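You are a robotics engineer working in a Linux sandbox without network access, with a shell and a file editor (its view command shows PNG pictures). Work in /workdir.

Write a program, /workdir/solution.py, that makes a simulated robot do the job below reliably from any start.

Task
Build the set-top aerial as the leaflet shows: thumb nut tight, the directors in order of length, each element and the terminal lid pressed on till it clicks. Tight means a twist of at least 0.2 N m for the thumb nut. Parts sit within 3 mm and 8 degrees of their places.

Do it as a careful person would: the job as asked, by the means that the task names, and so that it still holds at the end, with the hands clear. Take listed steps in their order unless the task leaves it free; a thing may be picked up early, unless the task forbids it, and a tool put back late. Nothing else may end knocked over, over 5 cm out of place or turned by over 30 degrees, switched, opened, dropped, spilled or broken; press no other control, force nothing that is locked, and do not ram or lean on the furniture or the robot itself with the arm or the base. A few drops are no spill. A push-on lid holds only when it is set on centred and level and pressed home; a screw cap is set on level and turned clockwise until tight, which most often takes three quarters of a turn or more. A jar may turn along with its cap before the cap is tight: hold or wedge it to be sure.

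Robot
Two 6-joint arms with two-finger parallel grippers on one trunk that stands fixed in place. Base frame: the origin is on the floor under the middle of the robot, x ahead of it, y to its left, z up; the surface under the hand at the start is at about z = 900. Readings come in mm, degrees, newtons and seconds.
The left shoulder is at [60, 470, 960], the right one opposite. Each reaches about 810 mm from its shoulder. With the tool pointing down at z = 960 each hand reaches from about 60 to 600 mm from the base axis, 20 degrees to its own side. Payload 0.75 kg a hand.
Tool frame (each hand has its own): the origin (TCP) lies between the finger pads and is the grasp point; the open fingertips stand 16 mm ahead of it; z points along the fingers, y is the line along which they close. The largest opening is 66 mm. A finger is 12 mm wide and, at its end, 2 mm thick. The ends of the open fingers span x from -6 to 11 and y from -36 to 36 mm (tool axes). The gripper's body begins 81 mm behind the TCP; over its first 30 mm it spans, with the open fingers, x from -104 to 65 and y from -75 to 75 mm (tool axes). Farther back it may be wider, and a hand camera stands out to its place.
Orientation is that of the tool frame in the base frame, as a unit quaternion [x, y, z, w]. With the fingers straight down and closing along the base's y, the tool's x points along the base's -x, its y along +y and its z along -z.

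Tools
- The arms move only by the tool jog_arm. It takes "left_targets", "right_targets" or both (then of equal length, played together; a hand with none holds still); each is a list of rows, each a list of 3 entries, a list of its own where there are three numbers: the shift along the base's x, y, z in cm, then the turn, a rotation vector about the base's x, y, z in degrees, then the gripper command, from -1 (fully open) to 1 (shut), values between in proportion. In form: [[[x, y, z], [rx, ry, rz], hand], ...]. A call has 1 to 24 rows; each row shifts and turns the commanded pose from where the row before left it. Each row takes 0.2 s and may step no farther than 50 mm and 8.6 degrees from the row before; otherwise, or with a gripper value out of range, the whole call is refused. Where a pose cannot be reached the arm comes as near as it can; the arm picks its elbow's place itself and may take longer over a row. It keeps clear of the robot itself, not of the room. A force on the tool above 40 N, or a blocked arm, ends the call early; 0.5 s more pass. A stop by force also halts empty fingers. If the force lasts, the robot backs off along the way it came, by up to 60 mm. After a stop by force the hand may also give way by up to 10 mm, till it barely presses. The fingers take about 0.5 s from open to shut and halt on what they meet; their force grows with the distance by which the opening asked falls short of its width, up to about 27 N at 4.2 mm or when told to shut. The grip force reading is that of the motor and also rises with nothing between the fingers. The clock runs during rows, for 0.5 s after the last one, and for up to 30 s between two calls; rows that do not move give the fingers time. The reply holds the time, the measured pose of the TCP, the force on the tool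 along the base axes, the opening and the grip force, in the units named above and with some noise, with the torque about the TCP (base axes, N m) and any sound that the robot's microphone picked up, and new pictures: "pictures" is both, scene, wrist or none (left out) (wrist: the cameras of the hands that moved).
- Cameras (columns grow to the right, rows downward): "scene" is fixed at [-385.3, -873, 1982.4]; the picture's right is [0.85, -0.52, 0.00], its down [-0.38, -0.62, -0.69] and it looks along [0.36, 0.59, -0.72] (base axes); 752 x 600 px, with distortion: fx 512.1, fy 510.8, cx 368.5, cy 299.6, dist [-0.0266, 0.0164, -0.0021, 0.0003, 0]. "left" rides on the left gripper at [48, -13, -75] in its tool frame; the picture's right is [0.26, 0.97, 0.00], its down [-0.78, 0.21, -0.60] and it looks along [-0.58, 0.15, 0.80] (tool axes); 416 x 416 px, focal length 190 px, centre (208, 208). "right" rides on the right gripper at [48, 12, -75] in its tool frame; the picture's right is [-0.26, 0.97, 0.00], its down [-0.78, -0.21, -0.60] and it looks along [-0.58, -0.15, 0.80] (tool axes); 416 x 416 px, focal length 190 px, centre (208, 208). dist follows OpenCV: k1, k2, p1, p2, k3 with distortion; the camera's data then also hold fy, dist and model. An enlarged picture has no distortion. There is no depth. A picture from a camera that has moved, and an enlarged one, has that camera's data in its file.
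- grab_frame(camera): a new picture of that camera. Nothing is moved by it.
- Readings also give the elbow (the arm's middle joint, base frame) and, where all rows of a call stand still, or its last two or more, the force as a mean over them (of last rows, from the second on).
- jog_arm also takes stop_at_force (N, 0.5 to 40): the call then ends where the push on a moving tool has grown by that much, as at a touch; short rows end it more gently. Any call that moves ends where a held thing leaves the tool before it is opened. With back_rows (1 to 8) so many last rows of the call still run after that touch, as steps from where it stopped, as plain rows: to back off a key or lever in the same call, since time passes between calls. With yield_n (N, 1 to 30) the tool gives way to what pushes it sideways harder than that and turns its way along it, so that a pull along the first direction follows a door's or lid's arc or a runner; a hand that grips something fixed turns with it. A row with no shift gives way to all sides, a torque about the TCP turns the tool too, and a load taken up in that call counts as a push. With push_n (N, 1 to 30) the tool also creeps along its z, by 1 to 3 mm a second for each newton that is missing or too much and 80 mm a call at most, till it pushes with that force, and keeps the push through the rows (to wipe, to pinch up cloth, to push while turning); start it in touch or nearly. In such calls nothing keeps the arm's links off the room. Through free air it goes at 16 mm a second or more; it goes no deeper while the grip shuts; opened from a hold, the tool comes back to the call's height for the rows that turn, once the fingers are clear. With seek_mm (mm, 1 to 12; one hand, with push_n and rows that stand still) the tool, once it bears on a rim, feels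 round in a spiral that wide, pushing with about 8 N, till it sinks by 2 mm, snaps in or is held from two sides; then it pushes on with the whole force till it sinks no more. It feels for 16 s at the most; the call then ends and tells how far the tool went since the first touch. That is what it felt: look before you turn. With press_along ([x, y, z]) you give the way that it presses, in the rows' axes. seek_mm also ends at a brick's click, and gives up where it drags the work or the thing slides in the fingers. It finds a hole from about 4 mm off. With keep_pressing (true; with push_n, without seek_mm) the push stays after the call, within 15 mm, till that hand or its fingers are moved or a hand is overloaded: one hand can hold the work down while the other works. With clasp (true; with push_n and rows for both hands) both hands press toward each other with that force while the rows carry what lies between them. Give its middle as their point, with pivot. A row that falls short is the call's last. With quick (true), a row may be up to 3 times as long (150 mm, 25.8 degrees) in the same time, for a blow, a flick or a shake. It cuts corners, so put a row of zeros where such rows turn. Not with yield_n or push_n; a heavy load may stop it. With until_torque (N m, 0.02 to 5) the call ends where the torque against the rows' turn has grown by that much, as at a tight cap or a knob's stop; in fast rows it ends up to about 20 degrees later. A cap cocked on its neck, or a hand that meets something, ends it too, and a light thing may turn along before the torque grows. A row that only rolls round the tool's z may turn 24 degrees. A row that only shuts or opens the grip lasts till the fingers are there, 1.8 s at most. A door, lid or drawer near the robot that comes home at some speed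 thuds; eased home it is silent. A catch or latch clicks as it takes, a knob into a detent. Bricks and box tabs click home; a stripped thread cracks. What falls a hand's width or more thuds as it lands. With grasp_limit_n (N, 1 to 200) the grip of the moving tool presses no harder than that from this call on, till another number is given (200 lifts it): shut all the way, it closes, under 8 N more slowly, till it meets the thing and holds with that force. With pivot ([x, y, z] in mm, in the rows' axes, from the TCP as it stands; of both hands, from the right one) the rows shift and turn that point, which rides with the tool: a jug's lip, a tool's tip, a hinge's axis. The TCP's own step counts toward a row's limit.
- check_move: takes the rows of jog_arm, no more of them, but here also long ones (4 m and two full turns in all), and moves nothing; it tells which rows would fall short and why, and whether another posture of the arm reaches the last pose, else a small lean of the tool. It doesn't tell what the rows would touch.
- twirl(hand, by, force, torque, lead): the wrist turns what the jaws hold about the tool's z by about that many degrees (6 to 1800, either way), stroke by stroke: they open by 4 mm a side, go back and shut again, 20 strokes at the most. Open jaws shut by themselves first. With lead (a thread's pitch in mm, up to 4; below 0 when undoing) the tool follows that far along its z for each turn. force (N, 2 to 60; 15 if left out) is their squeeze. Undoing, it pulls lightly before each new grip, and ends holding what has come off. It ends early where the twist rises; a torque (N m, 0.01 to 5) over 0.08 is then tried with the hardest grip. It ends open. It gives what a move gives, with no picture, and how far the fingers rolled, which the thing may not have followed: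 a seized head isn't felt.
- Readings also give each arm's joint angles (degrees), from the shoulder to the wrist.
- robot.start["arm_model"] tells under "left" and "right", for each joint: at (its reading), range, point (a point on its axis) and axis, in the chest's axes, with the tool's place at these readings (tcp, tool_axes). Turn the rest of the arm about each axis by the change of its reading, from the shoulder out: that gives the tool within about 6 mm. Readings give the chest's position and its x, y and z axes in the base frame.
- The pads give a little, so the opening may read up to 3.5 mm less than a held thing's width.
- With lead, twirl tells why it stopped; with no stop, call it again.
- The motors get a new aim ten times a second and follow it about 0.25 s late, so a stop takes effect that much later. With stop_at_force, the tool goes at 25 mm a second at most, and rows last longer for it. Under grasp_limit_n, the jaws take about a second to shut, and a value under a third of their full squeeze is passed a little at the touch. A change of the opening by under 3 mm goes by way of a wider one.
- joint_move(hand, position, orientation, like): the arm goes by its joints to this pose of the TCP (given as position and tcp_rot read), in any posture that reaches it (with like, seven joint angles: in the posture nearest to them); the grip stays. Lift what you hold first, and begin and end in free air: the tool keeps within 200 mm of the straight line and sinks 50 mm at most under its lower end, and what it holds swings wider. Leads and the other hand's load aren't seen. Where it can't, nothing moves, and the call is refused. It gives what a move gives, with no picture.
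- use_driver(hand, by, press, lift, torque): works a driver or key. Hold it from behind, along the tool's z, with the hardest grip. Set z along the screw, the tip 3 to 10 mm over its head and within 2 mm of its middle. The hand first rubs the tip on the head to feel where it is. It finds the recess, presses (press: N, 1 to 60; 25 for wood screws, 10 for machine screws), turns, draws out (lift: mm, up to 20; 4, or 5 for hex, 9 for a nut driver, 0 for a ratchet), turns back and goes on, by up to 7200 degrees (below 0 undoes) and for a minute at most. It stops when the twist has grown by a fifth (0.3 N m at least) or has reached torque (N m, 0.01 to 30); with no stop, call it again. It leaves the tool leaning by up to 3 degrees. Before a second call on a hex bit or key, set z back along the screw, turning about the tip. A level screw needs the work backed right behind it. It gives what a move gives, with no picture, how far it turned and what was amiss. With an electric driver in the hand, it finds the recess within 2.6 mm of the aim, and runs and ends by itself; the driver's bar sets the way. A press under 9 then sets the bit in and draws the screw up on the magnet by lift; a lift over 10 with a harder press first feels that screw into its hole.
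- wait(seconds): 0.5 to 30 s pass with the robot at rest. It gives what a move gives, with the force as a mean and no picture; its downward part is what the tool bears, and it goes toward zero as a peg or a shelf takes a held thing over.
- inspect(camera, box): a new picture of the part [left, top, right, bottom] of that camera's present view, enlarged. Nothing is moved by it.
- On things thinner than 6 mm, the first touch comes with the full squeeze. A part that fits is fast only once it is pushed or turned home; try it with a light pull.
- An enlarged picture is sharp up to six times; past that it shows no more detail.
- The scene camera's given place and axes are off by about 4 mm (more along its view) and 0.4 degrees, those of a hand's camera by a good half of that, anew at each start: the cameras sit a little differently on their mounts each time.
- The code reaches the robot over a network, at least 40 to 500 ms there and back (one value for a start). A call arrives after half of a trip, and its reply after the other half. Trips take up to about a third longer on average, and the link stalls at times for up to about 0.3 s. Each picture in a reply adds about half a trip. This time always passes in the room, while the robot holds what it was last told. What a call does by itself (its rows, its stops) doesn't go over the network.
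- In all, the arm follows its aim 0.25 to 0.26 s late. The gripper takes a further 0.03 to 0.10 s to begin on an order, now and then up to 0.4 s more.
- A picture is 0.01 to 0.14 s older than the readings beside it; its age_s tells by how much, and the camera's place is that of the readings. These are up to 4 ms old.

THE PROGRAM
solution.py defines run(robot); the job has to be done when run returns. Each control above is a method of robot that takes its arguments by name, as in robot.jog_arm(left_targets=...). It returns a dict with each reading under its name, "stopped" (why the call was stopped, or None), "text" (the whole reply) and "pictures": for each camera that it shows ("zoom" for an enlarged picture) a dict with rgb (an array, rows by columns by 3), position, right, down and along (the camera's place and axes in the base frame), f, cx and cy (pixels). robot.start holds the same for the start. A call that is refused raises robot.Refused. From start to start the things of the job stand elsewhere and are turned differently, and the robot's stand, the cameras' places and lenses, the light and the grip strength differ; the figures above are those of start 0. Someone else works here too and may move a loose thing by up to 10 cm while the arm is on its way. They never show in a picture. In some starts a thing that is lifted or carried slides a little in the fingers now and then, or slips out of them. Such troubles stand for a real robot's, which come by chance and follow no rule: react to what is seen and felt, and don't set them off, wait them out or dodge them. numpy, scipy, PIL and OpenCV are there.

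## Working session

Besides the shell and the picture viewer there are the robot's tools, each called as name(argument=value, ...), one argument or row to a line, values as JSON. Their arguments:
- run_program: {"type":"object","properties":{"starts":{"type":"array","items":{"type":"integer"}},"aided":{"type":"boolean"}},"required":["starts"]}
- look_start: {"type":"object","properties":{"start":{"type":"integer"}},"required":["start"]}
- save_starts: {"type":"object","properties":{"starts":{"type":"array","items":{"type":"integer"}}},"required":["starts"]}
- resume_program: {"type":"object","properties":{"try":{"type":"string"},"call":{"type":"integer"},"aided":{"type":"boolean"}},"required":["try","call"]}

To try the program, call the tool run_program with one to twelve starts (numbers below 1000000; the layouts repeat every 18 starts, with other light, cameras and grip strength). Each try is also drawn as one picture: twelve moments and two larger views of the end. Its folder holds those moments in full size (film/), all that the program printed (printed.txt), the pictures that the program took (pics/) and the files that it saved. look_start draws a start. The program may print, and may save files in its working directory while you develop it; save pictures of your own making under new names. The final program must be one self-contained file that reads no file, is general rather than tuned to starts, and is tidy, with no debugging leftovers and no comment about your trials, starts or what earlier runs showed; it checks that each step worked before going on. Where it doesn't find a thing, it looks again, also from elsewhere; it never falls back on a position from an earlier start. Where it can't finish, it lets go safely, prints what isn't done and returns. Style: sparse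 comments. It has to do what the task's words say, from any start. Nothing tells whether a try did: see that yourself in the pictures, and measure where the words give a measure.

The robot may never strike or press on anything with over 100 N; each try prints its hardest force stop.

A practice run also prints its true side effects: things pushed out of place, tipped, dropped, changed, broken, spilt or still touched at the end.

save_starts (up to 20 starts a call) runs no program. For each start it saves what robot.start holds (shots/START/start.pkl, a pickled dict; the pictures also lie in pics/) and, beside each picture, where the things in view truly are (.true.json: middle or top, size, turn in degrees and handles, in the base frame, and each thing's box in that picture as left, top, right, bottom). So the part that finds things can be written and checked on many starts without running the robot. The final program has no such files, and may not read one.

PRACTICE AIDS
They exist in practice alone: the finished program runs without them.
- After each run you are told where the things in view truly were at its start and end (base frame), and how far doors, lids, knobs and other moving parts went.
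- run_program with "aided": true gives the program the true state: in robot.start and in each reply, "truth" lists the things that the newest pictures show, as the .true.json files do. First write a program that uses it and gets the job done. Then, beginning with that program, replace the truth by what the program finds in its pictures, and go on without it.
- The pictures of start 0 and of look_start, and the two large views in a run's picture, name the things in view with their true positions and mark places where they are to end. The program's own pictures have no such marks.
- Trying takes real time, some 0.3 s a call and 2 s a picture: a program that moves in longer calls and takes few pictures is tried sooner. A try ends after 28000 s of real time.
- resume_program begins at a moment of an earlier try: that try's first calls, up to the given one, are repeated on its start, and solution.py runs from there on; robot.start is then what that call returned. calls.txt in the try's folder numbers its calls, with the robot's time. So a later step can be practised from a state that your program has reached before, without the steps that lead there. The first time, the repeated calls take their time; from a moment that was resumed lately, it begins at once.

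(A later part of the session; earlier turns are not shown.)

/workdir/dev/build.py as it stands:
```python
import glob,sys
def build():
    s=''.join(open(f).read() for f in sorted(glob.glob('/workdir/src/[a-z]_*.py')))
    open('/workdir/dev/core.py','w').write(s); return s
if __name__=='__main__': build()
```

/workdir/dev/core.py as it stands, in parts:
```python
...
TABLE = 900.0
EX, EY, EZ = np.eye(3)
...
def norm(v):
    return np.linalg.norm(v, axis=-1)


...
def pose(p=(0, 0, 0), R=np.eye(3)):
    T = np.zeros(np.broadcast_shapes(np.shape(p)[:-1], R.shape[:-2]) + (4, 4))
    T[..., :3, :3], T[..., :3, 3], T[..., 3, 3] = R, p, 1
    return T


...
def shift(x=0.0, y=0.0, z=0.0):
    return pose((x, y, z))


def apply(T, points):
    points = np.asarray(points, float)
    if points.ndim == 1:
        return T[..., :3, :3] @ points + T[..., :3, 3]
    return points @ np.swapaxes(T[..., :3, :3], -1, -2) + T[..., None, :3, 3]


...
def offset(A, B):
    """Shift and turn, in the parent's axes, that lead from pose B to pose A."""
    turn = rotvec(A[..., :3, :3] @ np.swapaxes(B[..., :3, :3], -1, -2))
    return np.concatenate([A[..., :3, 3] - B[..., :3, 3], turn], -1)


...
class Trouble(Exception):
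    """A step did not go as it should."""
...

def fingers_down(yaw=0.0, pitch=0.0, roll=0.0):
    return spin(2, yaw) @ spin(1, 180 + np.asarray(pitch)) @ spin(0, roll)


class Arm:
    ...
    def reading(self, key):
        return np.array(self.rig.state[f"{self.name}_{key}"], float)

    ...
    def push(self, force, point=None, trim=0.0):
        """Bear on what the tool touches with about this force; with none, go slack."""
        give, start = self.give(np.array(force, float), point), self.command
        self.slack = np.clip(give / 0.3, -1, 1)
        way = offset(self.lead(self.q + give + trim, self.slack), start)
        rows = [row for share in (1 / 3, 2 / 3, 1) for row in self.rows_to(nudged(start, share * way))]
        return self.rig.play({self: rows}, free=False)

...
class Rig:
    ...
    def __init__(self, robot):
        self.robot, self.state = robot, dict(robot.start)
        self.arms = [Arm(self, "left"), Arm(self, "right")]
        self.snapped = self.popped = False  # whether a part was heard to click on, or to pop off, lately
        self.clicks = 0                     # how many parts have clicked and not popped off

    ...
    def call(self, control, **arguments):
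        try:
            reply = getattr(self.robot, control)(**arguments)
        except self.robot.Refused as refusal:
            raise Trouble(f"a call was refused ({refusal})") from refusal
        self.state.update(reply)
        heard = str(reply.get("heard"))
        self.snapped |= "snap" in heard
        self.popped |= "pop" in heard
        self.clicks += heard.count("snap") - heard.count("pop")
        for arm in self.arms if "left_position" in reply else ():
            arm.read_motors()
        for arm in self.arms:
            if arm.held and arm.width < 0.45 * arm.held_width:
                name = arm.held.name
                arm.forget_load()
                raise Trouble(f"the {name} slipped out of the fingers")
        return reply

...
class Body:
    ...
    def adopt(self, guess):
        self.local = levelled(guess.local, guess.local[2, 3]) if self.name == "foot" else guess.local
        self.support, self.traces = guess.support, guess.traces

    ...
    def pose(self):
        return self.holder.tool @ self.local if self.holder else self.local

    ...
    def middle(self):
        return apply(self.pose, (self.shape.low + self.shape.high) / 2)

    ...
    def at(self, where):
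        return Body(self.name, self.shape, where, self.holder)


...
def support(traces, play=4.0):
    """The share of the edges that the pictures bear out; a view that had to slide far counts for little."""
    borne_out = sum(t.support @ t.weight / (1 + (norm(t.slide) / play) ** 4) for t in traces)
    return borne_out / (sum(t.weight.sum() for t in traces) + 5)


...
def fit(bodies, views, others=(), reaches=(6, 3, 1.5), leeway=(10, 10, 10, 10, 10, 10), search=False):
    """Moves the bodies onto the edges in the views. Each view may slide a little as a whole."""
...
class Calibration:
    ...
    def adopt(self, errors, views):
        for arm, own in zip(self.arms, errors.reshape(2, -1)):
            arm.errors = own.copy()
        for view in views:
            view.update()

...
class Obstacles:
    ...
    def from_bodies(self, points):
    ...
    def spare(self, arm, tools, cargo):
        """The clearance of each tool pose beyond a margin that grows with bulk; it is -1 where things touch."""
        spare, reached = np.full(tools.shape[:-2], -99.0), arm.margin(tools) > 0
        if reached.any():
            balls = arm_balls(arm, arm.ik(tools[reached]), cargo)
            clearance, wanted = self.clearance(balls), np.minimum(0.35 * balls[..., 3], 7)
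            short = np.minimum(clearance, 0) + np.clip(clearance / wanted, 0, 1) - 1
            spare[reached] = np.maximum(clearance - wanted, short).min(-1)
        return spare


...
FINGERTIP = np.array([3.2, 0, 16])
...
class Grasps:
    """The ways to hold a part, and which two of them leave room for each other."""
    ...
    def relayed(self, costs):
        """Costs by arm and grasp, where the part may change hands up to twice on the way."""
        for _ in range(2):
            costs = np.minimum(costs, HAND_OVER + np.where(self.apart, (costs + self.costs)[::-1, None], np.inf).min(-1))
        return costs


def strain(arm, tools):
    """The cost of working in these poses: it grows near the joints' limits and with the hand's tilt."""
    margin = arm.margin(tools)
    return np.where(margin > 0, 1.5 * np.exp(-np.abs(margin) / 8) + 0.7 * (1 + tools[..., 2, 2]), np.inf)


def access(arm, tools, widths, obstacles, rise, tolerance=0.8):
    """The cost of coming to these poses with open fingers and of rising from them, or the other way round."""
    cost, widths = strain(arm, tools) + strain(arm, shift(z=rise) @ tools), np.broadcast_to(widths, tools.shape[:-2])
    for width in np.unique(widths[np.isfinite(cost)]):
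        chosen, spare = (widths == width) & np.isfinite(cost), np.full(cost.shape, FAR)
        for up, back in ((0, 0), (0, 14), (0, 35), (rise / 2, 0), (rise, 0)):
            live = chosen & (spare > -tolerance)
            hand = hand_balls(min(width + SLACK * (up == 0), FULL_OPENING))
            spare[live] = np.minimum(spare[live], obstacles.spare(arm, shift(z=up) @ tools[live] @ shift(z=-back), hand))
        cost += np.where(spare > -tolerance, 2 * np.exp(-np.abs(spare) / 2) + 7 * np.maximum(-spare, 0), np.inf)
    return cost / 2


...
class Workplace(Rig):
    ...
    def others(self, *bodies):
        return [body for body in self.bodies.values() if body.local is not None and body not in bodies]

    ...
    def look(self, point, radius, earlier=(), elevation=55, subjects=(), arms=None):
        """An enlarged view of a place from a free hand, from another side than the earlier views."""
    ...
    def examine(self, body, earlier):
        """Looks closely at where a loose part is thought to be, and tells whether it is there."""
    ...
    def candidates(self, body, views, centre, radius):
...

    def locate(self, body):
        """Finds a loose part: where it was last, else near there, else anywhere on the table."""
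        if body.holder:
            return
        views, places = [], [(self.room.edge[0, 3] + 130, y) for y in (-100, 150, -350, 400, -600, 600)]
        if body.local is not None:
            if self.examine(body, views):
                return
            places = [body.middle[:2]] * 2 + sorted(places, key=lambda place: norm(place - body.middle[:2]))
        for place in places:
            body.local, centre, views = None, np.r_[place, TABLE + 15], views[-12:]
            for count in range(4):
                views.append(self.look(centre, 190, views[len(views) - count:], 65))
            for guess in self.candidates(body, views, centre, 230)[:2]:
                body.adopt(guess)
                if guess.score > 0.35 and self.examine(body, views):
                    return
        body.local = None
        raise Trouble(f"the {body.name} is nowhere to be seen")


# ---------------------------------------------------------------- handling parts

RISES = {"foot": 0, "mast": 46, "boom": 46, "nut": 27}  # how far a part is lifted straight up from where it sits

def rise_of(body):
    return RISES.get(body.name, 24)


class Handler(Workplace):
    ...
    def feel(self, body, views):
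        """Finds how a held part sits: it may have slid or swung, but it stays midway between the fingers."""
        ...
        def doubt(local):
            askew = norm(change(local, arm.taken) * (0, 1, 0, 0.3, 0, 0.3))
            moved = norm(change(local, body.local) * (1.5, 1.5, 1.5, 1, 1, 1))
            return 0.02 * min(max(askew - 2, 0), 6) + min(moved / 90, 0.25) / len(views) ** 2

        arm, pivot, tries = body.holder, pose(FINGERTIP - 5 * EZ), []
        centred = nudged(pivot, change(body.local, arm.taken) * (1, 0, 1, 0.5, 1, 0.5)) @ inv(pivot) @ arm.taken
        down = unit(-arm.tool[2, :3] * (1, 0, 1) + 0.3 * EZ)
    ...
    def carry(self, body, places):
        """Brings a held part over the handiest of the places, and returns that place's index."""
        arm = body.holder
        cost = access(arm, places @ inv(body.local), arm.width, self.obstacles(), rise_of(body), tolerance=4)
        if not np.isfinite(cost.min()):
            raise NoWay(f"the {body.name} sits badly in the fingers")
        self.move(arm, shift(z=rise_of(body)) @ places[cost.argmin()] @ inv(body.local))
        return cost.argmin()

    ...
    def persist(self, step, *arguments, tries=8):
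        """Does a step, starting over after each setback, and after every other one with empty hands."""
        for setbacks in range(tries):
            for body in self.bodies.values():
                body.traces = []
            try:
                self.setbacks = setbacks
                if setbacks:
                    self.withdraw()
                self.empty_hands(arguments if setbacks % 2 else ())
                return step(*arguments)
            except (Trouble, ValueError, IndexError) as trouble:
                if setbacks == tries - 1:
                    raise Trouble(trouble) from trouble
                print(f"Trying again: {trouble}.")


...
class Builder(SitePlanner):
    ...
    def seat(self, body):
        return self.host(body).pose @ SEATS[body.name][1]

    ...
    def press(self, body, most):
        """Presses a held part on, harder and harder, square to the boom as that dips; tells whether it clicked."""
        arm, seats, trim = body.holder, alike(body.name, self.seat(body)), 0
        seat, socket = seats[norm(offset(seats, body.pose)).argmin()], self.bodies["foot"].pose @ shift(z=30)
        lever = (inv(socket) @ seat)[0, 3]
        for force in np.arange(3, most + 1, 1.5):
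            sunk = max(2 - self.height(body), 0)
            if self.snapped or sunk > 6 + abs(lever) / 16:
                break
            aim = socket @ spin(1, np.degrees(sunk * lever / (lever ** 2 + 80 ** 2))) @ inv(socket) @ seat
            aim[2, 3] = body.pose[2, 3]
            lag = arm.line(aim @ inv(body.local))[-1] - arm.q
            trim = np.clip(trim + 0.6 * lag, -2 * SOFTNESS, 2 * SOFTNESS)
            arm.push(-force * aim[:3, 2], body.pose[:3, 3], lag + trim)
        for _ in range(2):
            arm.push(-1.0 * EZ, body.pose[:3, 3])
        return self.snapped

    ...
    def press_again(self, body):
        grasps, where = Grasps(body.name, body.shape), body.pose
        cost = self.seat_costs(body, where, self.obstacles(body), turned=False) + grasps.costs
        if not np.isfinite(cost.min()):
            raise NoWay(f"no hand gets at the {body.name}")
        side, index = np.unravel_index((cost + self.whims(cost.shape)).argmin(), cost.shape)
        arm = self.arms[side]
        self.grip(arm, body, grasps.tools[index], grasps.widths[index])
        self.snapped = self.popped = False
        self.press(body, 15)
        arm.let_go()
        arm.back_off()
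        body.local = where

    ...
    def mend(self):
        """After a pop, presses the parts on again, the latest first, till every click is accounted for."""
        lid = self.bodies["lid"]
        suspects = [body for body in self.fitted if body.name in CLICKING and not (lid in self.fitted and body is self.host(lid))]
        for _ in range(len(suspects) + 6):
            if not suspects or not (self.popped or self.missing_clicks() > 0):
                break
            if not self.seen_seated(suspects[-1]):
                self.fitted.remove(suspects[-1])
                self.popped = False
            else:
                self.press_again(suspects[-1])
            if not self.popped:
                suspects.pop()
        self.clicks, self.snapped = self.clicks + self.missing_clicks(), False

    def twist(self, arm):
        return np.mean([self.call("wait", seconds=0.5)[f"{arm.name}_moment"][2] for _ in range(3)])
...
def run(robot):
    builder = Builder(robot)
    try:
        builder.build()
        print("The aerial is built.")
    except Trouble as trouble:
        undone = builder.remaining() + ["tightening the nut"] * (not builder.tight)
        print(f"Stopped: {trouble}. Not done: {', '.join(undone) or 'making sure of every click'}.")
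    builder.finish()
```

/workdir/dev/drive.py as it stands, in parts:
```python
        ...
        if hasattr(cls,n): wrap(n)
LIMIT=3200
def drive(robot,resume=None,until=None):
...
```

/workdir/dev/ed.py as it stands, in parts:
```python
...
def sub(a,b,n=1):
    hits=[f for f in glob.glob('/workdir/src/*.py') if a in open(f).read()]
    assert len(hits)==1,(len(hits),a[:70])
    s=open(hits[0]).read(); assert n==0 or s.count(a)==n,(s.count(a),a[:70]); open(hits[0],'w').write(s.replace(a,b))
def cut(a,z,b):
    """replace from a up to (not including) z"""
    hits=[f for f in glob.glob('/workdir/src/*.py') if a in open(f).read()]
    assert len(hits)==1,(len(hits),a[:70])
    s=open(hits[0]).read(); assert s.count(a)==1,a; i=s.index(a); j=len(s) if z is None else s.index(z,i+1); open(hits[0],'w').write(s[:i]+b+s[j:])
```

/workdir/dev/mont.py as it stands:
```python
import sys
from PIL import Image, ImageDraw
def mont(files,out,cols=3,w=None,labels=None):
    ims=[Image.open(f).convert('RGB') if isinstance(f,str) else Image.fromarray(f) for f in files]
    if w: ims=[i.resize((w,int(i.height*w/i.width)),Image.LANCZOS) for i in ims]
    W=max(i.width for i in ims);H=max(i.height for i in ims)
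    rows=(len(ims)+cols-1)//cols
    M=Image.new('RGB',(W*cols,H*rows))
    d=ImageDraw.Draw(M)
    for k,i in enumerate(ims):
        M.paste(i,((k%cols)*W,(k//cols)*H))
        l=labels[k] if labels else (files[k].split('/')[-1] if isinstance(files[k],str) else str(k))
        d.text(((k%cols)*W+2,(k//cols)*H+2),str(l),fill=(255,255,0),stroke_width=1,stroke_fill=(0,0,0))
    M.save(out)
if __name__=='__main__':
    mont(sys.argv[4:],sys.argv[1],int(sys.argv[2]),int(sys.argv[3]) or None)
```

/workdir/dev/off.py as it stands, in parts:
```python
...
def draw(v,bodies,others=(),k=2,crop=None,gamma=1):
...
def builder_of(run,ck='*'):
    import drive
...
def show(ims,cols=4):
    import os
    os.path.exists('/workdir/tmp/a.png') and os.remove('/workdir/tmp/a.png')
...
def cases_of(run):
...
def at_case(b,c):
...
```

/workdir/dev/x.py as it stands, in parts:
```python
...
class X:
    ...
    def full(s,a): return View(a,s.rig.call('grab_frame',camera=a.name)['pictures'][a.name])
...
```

```bash
cd /workdir/dev; cat > t_case.py <<'E'
from off import *
run,n=sys.argv[1],int(sys.argv[2])
b=builder_of(run); c=[c for c in cases_of(run) if c[0]==n and c[1]=='feel'][0]
body,views=at_case(b,c); before=body.local
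g=body.at(before); fit([g],views,b.others(body),(3,1.5,1.2),(5,.7,5,1,9,1)); print('stay',g.support,offset(g.local,before),[(round(support([t]),2),t.slide) for t in g.traces])
ims=[draw(v,[g],b.others(body),crop=400) for v in views]
b.feel(body,views); print(body.support,offset(body.local,before),[(round(support([t]),2),t.slide) for t in body.traces])
ims+=[draw(v,[body],b.others(body),crop=400) for v in views]
show(ims,len(views))
E
python t_case.py 029_start133 548
```

```text
stay 0.30626464726328007 [-0.09  0.04  0.12  0.15  0.58 -0.08] [(np.float64(0.51), array([-0.,  0.])), (np.float64(0.34), array([ 0.6 , -0.27])), (np.float64(0.14), array([-0.24, -0.24]))]
0.36755465961718486 [ -8.84   0.72   4.94  -0.03 -43.    -0.11] [(np.float64(0.51), array([0.  , 0.01])), (np.float64(0.31), array([0.52, 0.23])), (np.float64(0.16), array([ 0.41, -0.22]))]
```

View /workdir/tmp/a.png

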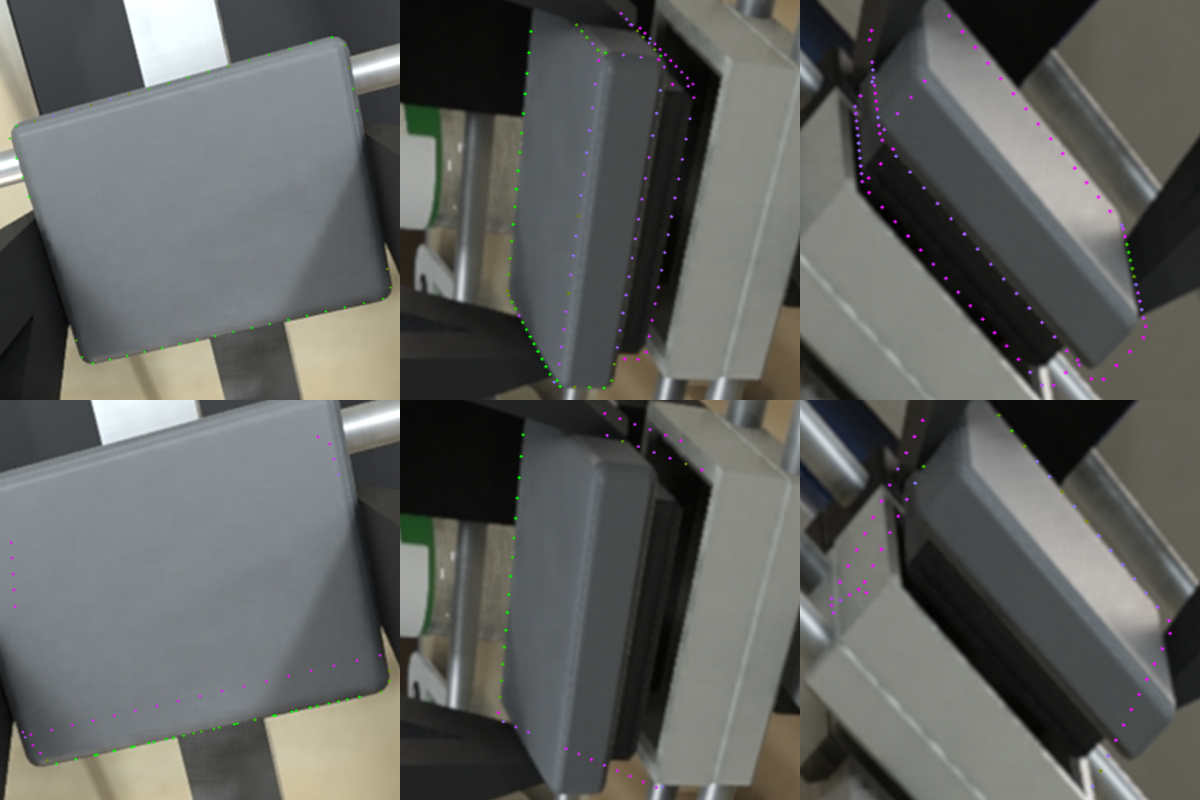

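```bash
cd /workdir/dev; cat ed.py; python - <<'E'
from ed import *
sub('''def fingers_down(''','''class Lost(Trouble):
    """A part is nowhere on the table."""


def fingers_down(''')
cut('    def locate(self, body):','\n\n# ---------------------------------------------------------------- handling' if False else None,'''    def locate(self, body):
        """Finds a loose part: where it was last, else near there, else anywhere on the table."""
        last, views = body.local, []
        places = [(self.room.edge[0, 3] + 130, y) for y in (-100, 150, -350, 400, -600, 600)]
        if last is not None:
            if body.holder or self.examine(body, views):
                return
            places = [body.middle[:2]] * 2 + sorted(places, key=lambda place: norm(place - body.middle[:2]))
        for place in places * 2:
            centre, views = np.r_[place, TABLE + 15], views[-12:]
            for count in range(4):
                views.append(self.look(centre, 190, views[len(views) - count:], 65))
            for guess in self.candidates(body, views, centre, 230)[:2]:
                body.adopt(guess)
                if guess.score > 0.35 and self.examine(body, views):
                    return
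                body.local = last
        raise Lost(f"the {body.name} is nowhere to be seen")
''')
sub('''                if setbacks == tries - 1:
                    raise Trouble(trouble) from trouble''','''                if isinstance(trouble, Lost):
                    raise
                if setbacks == tries - 1:
                    raise Trouble(trouble) from trouble''')
sub('''            return 0.02 * min(max(askew - 2, 0), 6) + min(moved / 90, 0.25) / len(views) ** 2

        arm, pivot, tries = body.holder, pose(FINGERTIP - 5 * EZ), []
''','''            sunk = np.mean(obstacles.from_bodies(apply(arm.tool @ local, skin)) < -2)
            return 0.02 * min(max(askew - 2, 0), 6) + min(moved / 90, 0.25) / len(views) ** 1.5 + min(sunk, 0.1)

        arm, pivot, tries = body.holder, pose(FINGERTIP - 5 * EZ), []
        obstacles, skin = self.obstacles(), body.shape.cloud[body.shape.cloud[:, 2] > 0][::4]
''')
sub('''def strain(arm, tools):
    """The cost of working in these poses: it grows near the joints' limits and with the hand's tilt."""
    margin = arm.margin(tools)
    return''','''def strain(arm, tools, leeway=0.0):
    """The cost of working in these poses: it grows near the joints' limits and with the hand's tilt."""
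    margin = arm.margin(tools) + leeway
    return''')
sub('''def access(arm, tools, widths, obstacles, rise, tolerance=0.8):''','''def access(arm, tools, widths, obstacles, rise, leeway=0.0):''')
sub('''    cost, widths = strain(arm, tools) + strain(arm, shift(z=rise) @ tools), np.broadcast_to(widths, tools.shape[:-2])
''','''    cost = strain(arm, tools, leeway) + strain(arm, shift(z=rise) @ tools, leeway)
    widths, tolerance = np.broadcast_to(widths, tools.shape[:-2]), 0.8 + leeway
''')
sub('rise_of(body), tolerance=4)','rise_of(body), leeway=3.5)')
sub('''np.full(tools.shape[:-2], -99.0), arm.margin(tools) > 0''','''np.full(tools.shape[:-2], -99.0), arm.margin(tools) > -4''')
sub('''            if self.snapped or sunk > 6 + abs(lever) / 16:
                break''','''            if self.snapped or sunk > 6 + abs(lever) / 16 or norm(arm.reading("contact_force")) > max(most, 8) + 10:
                break''')
sub('''        for _ in range(2):
            arm.push(-1.0 * EZ, body.pose[:3, 3])
        return self.snapped''','''        # Easing off a part that has clicked would pry it loose again, so that one is let go of under pressure.
        for _ in range(0 if self.snapped else 2):
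            arm.push(-1.0 * EZ, body.pose[:3, 3])
        return self.snapped''')
sub('''        grasps, where = Grasps(body.name, body.shape), body.pose
        cost = self.seat_costs''','''        grasps, where = Grasps(body.name, body.shape), self.seat(body)
        body.local, self.snapped, self.popped = where, False, False
        cost = self.seat_costs''')
sub('''        self.snapped = self.popped = False
        self.press(body, 15)''','''        self.press(body, 15)''')
E
python build.py; python t_case.py 029_start133 548; cd ..; dev/lg 029_start136 596 650 1 | cut -c1-140 | grep -v "w2[0-9]\.\|w66" | head -60
```

```text
import glob
def sub(a,b,n=1):
    hits=[f for f in glob.glob('/workdir/src/*.py') if a in open(f).read()]
    assert len(hits)==1,(len(hits),a[:70])
    s=open(hits[0]).read(); assert n==0 or s.count(a)==n,(s.count(a),a[:70]); open(hits[0],'w').write(s.replace(a,b))
def cut(a,z,b):
    """replace from a up to (not including) z"""
    hits=[f for f in glob.glob('/workdir/src/*.py') if a in open(f).read()]
    assert len(hits)==1,(len(hits),a[:70])
    s=open(hits[0]).read(); assert s.count(a)==1,a; i=s.index(a); j=len(s) if z is None else s.index(z,i+1); open(hits[0],'w').write(s[:i]+b+s[j:])
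stay 0.30626464726328007 [-0.09  0.04  0.12  0.15  0.58 -0.08] [(np.float64(0.51), array([-0.,  0.])), (np.float64(0.34), array([ 0.6 , -0.27])), (np.float64(0.14), array([-0.24, -0.24]))]
0.32444571913561554 [-0.27 -0.04  0.44  0.57 -0.45  0.23] [(np.float64(0.46), array([-0.02,  0.02])), (np.float64(0.33), array([ 0.38, -0.06])), (np.float64(0.22), array([-0.41,  0.31]))]
599 < feel orange [v596 v597 v599] -> (418.6 -84.7 1038.3 y62 t0.7) s0.46 [d[-5.5 -0.7 0.8] y62 t0.0] 
599 < track boom [v596 v597 v599] -> True (422.2 -77.0 1009.4 y62 t1.3) s0.54 [d[-5.9 -0.1 0.4] y62 t1.0] 
599 < watch orange 2 -> True (418.5 -84.7 1038.2 y62 t0.5) s0.46 [d[-5.5 -0.7 0.7] y62 t0.0] 
#600 R [413.9 -79.8 1046.1] F[4.3 10.1 1.0] w16.7/29.2 
#601 R [413.3 -79.9 1037.5] F[1.1 1.4 2.5] w16.7/29.2 
#602 R [413.9 -79.3 1034.5] F[-0.6 2.7 6.1] w16.7/28.8 
602 < lower orange (408.7 -79.8 1036.2 y-30 t130.8) -> True (418.5 -83.8 1025.4 y62 t1.6) s0.46 [d[-5.6 0.1 0.4] y62 t1.0] 
#603 R [413.4 -79.1 1034.3] F[1.5 -2.0 8.8] w16.7/29.3 ['heard: snap']
#604 R [413.5 -78.4 1034.2] F[4.4 8.4 7.0] w16.7/28.7 ['heard: pop']
#605 R [413.6 -78.1 1034.1] F[2.0 5.1 5.6] w16.7/28.7 
605 < press orange 10 -> True (417.9 -82.5 1024.5 y63 t1.7) s0.46 [d[-6.1 -0.5 0.5] y63 t2.0] 
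#606 R [414.3 -77.8 1035.0] F[-1.0 -3.3 0.3] w32.9/0.1 
#607 R [390.1 -66.5 1057.1] F[-4.3 -8.5 -2.6] w32.9/0.1 
607 < insert orange -> (417.9 -82.5 1024.5 y63 t1.7) s0.46 [d[-6.1 1.5 -1. ] y62 t1.0] 4s
#608 R [276.3 -101.3 1198.5] F[1.4 7.5 4.9] w32.9/0.1 
612 < track boom [v609 v612] -> True (422.0 -77.2 1010.1 y62 t1.3) s0.61 [d[-6.1 -0.4 1.1] y62 t1.0] 
612 < track orange [v609 v612] -> True (418.3 -84.1 1025.7 y62 t1.3) s0.64 [d[-5.7 -0.2 0.2] y62 t1.0] 
612 < review orange -> True 
612 > press_again orange
612 > grip right orange (0.0 2.7 19.6 y90 t150.0) 18
#613 R [405.2 -74.2 1075.3] F[-3.2 -5.6 -2.2] w33.7/0.1 
#615 R [412.4 -78.0 1060.7] F[6.8 12.3 3.8] w33.7/0.0 
#616 R [420.6 -82.1 1042.6] F[7.8 11.8 3.4] w33.7/0.0 
#617 R [420.5 -82.5 1042.6] F[5.8 11.1 3.0] w16.7/28.8 
#618 R [420.0 -82.2 1041.5] F[0.2 -2.7 5.7] w16.7/29.3 ['heard: snap']
#619 R [420.2 -82.0 1041.5] F[4.2 5.9 5.8] w16.7/29.2 ['heard: pop']
#620 R [420.3 -81.8 1041.3] F[4.4 7.4 6.6] w16.7/28.8 
620 < press orange 15 -> True (418.0 -83.3 1024.0 y62 t1.6) s0.64 [d[-5. -0.4 0.5] y62 t1.0] 
#621 R [420.8 -81.3 1041.9] F[3.2 4.3 2.2] w33.0/0.0 
#622 R [404.6 -73.6 1071.6] F[-5.3 -9.5 -4.3] w32.8/0.1 
#624 R [335.0 -165.2 1204.3] F[3.3 4.4 3.8] w32.8/0.0 
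625 < track boom [v623 v625] -> True (421.9 -77.5 1010.0 y62 t1.3) s0.63 [d[-6.2 -0.7 1. ] y62 t1.0] 
625 < track orange [v623 v625] -> True (418.1 -85.0 1024.0 y62 t1.4) s0.64 [d[-6. -1. 0.] y61 t1.0] 
625 < review orange -> True 
625 > press_again orange
625 > grip right orange (0.0 11.1 11.2 y-90 t120.0) 18
#626 R [386.0 -67.5 1049.7] F[-3.3 -8.0 -1.9] w34.0/0.0 
#627 R [385.1 -66.1 1048.4] F[-1.9 -7.1 -0.8] w34.0/0.2 
#629 R [399.5 -73.2 1042.8] F[3.5 9.3 0.5] w34.0/0.0 
#630 R [413.2 -79.3 1032.2] F[4.0 9.3 1.3] w34.0/0.1 
#631 R [413.4 -79.5 1032.6] F[3.7 8.7 -0.1] w16.7/29.3 ['heard: snap']
#632 R [413.0 -77.7 1031.9] F[1.9 2.1 12.1] w16.7/28.7 
#633 R [412.6 -77.2 1031.8] F[2.3 0.6 16.8] w16.7/29.0 
#634 R [412.3 -76.8 1031.6] F[4.6 4.3 18.8] w16.7/28.9 
#635 R [411.9 -77.0 1031.4] F[8.5 8.1 21.8] w16.7/29.2 
#636 R [411.8 -77.2 1031.3] F[7.2 5.4 23.7] w16.7/29.4 
#637 R [411.5 -77.2 1031.3] F[9.3 7.2 25.2] w16.7/29.1 
#638 R [411.0 -77.1 1031.2] F[12.2 12.9 30.0] w16.7/29.6 
#639 R [410.8 -77.0 1031.1] F[11.9 14.1 33.7] w16.7/29.2 
#640 R [411.6 -77.4 1031.9] F[1.0 3.9 2.7] w16.7/28.9 stopped in row 3 (right hand): the force on the tool passed its limit at 40 N (the rea
#641 R [411.4 -77.4 1031.9] F[1.7 1.1 1.0] w16.7/28.6 
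#642 R [411.4 -77.4 1032.3] F[0.9 -1.6 -0.3] w16.7/28.8 
642 < press orange 15 -> False (416.1 -82.2 1023.1 y62 t2.9) s0.64 [d[-5.8 -0.3 -0.4] y62 t1.0] 
#643 R [410.7 -76.7 1032.3] F[0.6 0.9 1.4] w32.7/0.1 
#644 R [384.6 -62.7 1058.1] F[-2.6 -9.0 -2.2] w32.7/0.1 
#646 R [274.9 -147.3 1188.9] F[1.9 4.4 3.2] w32.7/0.1 
647 < track boom [v645 v647] -> True (421.9 -77.5 1009.9 y62 t1.2) s0.61 [d[-6.1 -0.7 0.9] y62 t1.0] 
647 < track orange [v645 v647] -> True (418.1 -85.0 1024.1 y62 t4.9) s0.64 [d[-5. -1.2 0.1] y62 t1.0] 
647 < review orange -> True 
647 > press_again orange
```

```bash
cd /workdir/dev; python - <<'E'
from ed import *
sub('''norm(arm.reading("contact_force")) > max(most, 8) + 10:''','''arm.reading("contact_force")[2] > most + 11:''')
sub('''            else:
                self.press_again(suspects[-1])
''','''            else:
                try:
                    self.press_again(suspects[-1])
                except NoWay as trouble:
                    print(f"Not sure of a click: {trouble}.")
''')
sub('''        for arm in self.arms:
            with contextlib.suppress(Trouble):''','''        for arm in self.arms if self.room else ():
            with contextlib.suppress(Trouble):''')
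sub('''    except Trouble as trouble:
        undone''','''    except SETBACKS as trouble:
        undone''')
sub('except (Trouble, ValueError, IndexError) as trouble','except SETBACKS as trouble')
sub('''    """A part is nowhere on the table."""
''','''    """A part is nowhere on the table."""


SETBACKS = Trouble, ValueError, IndexError  # the last two arise where a search is left with nothing to choose from
''')
E
cd ..; dev/ov 029_start132 029_start142 028_start113; dev/lg 029_start132 195 290 | grep -v "track\|feel" | cut -c1-150 | head -40
```

```text
-- 029_start132
| set_foot@56 AHAA <135 foot is not where it was.> A| mast@193 .| boom@236 ....| nut@312 HH.| tighten@385 F| reflector@505 .| dipole@534 .| lid@575 .| red@613 .| orange@650 .| yellow@684 .| green@718 .758
-- 029_start142
| set_foot@47 AHA <88 lid is not where it was.> A+A| mast@140 .| boom@177 ..| nut@232 .| tighten@270 F| reflector@387 .| dipole@420 .| lid@455 .| red@489 H.| orange@540 H.| yellow@593 .| green@627 .P| blue@691 .| purple@723 .| white@759 . <792 The aerial is built.> 795
-- 028_start113
| set_foot@83 AAHHA <152 no free spot for boom.> A+A+A+AA| mast@217 .| boom@256 .| nut@297 .| tighten@334 F| reflector@467 .| dipole@496 .. <554 right hand is held up.> FHH.| lid@615 .| red@654 H.| orange@701 H.[pop 743] P| yellow@760 H.P| green@836 H.| blue@882 .| purple@920 .P| white@982 .F.[pop 1042] P <1062 The aerial is built.> 1064
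198 < examine mast [] -> True (398.2 -206.9 908.6 y156 t0.5) s0.54 [d[-0.2 1.9 0.6] y-24 t0.0] 
198 > fetch mast 
198 > grip right mast (8.6 0.0 100.2 y180 t140.0) 23.80
208 > insert mast
214 < watch mast 1 -> True (378.5 111.7 955.6 y77 t1.7) s0.58 [d[-1.7 2.5 0.6] y77 t1.0] 
220 < watch mast 2 -> True (378.3 115.0 950.8 y77 t1.5) s0.57 [d[-2.5 2.4 0.3] y77 t2.0] 
229 < lower mast (377.8 104.8 1014.0 y78 t139.2) -> True (376.4 113.5 913.0 y78 t0.9) s0.57 [d[-2.9 1.8 -0.5] y77 t2.0] 
232 < insert mast -> (376.2 112.9 912.9 y78 t0.8) s0.57 [d[-3.2 0.3 0.9] y77 t0.0] 3s
236 < review mast -> True 
236 == fit_part_boom call 236 time 580 real 1736 cpu 144
236 > locate boom
240 < examine boom [] -> True (272.4 146.5 899.9 y-90 t1.8) s0.67 [d[-2.4 1.4 -0.1] y-90 t0.0] 
240 > fetch boom 
240 > grip left boom (-8.8 0.0 20.0 y180 t180.0) 15
248 > insert boom
253 < watch boom 1 -> True (388.9 159.4 1055.2 y77 t1.2) s0.63 [d[-2. 3.3 0.7] y77 t1.0] 
258 < watch boom 2 -> True (388.7 163.0 1042.1 y77 t1.0) s0.56 [d[-2.4 3. 0.1] y76 t1.0] 
263 < lower boom (386.0 156.0 1029.4 y-103 t179.6) -> False (387.5 160.6 1038.0 y77 t0.3) s0.56 [d[-2.5 3.6 0.5] y77 t0.0] 
269 < watch boom 2 -> True (388.5 160.2 1048.8 y77 t0.5) s0.58 [d[-2.5 2.1 0.8] y77 t0.0] 2s
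275 < watch boom 2 -> True (388.9 164.5 1043.2 y77 t0.4) s0.60 [d[-2.1 2.5 0.2] y77 t0.0] 2s
280 < lower boom (386.8 156.9 1028.8 y-103 t179.3) -> False (388.7 163.1 1037.7 y77 t0.4) s0.60 [d[-2.3 3.1 0.2] y77 t1.0] 
286 < watch boom 2 -> True (389.1 162.7 1044.9 y77 t0.6) s0.63 [d[-1.9 2.8 0.4] y77 t0.0] 
```

```bash
cd /workdir; sed -i 's/^LIMIT=3200/LIMIT=6000/' dev/drive.py; dev/use -; python -m pyflakes dev/core.py 2>/dev/null | head; awk 'length>130' dev/core.py | wc -l; df -h /workdir | tail -1; du -sh runs; cat dev/mocks; dev/mocks 138 2>&1 | tail -3
```

```text
2
/dev/vda        252G  8.2G   73G  11% /
6.6G	runs
#!/bin/sh
cd /workdir/dev; python build.py; echo ${@:-$(seq 0 17)} | tr ' ' '\n' | xargs -P2 -I{} sh -c 'sleep 0.$(( {} % 2 * 7 )); timeout 400 python mock.py {} 2>&1 | tail -3'
138 ok calls 395 pics 137 time 1217 cpu 76 mem 247 (406.2 -123.3 900.3 y84 t0.0) again::0 **:9 hand_over:boo,red,ora,blu move_aside:whi
```

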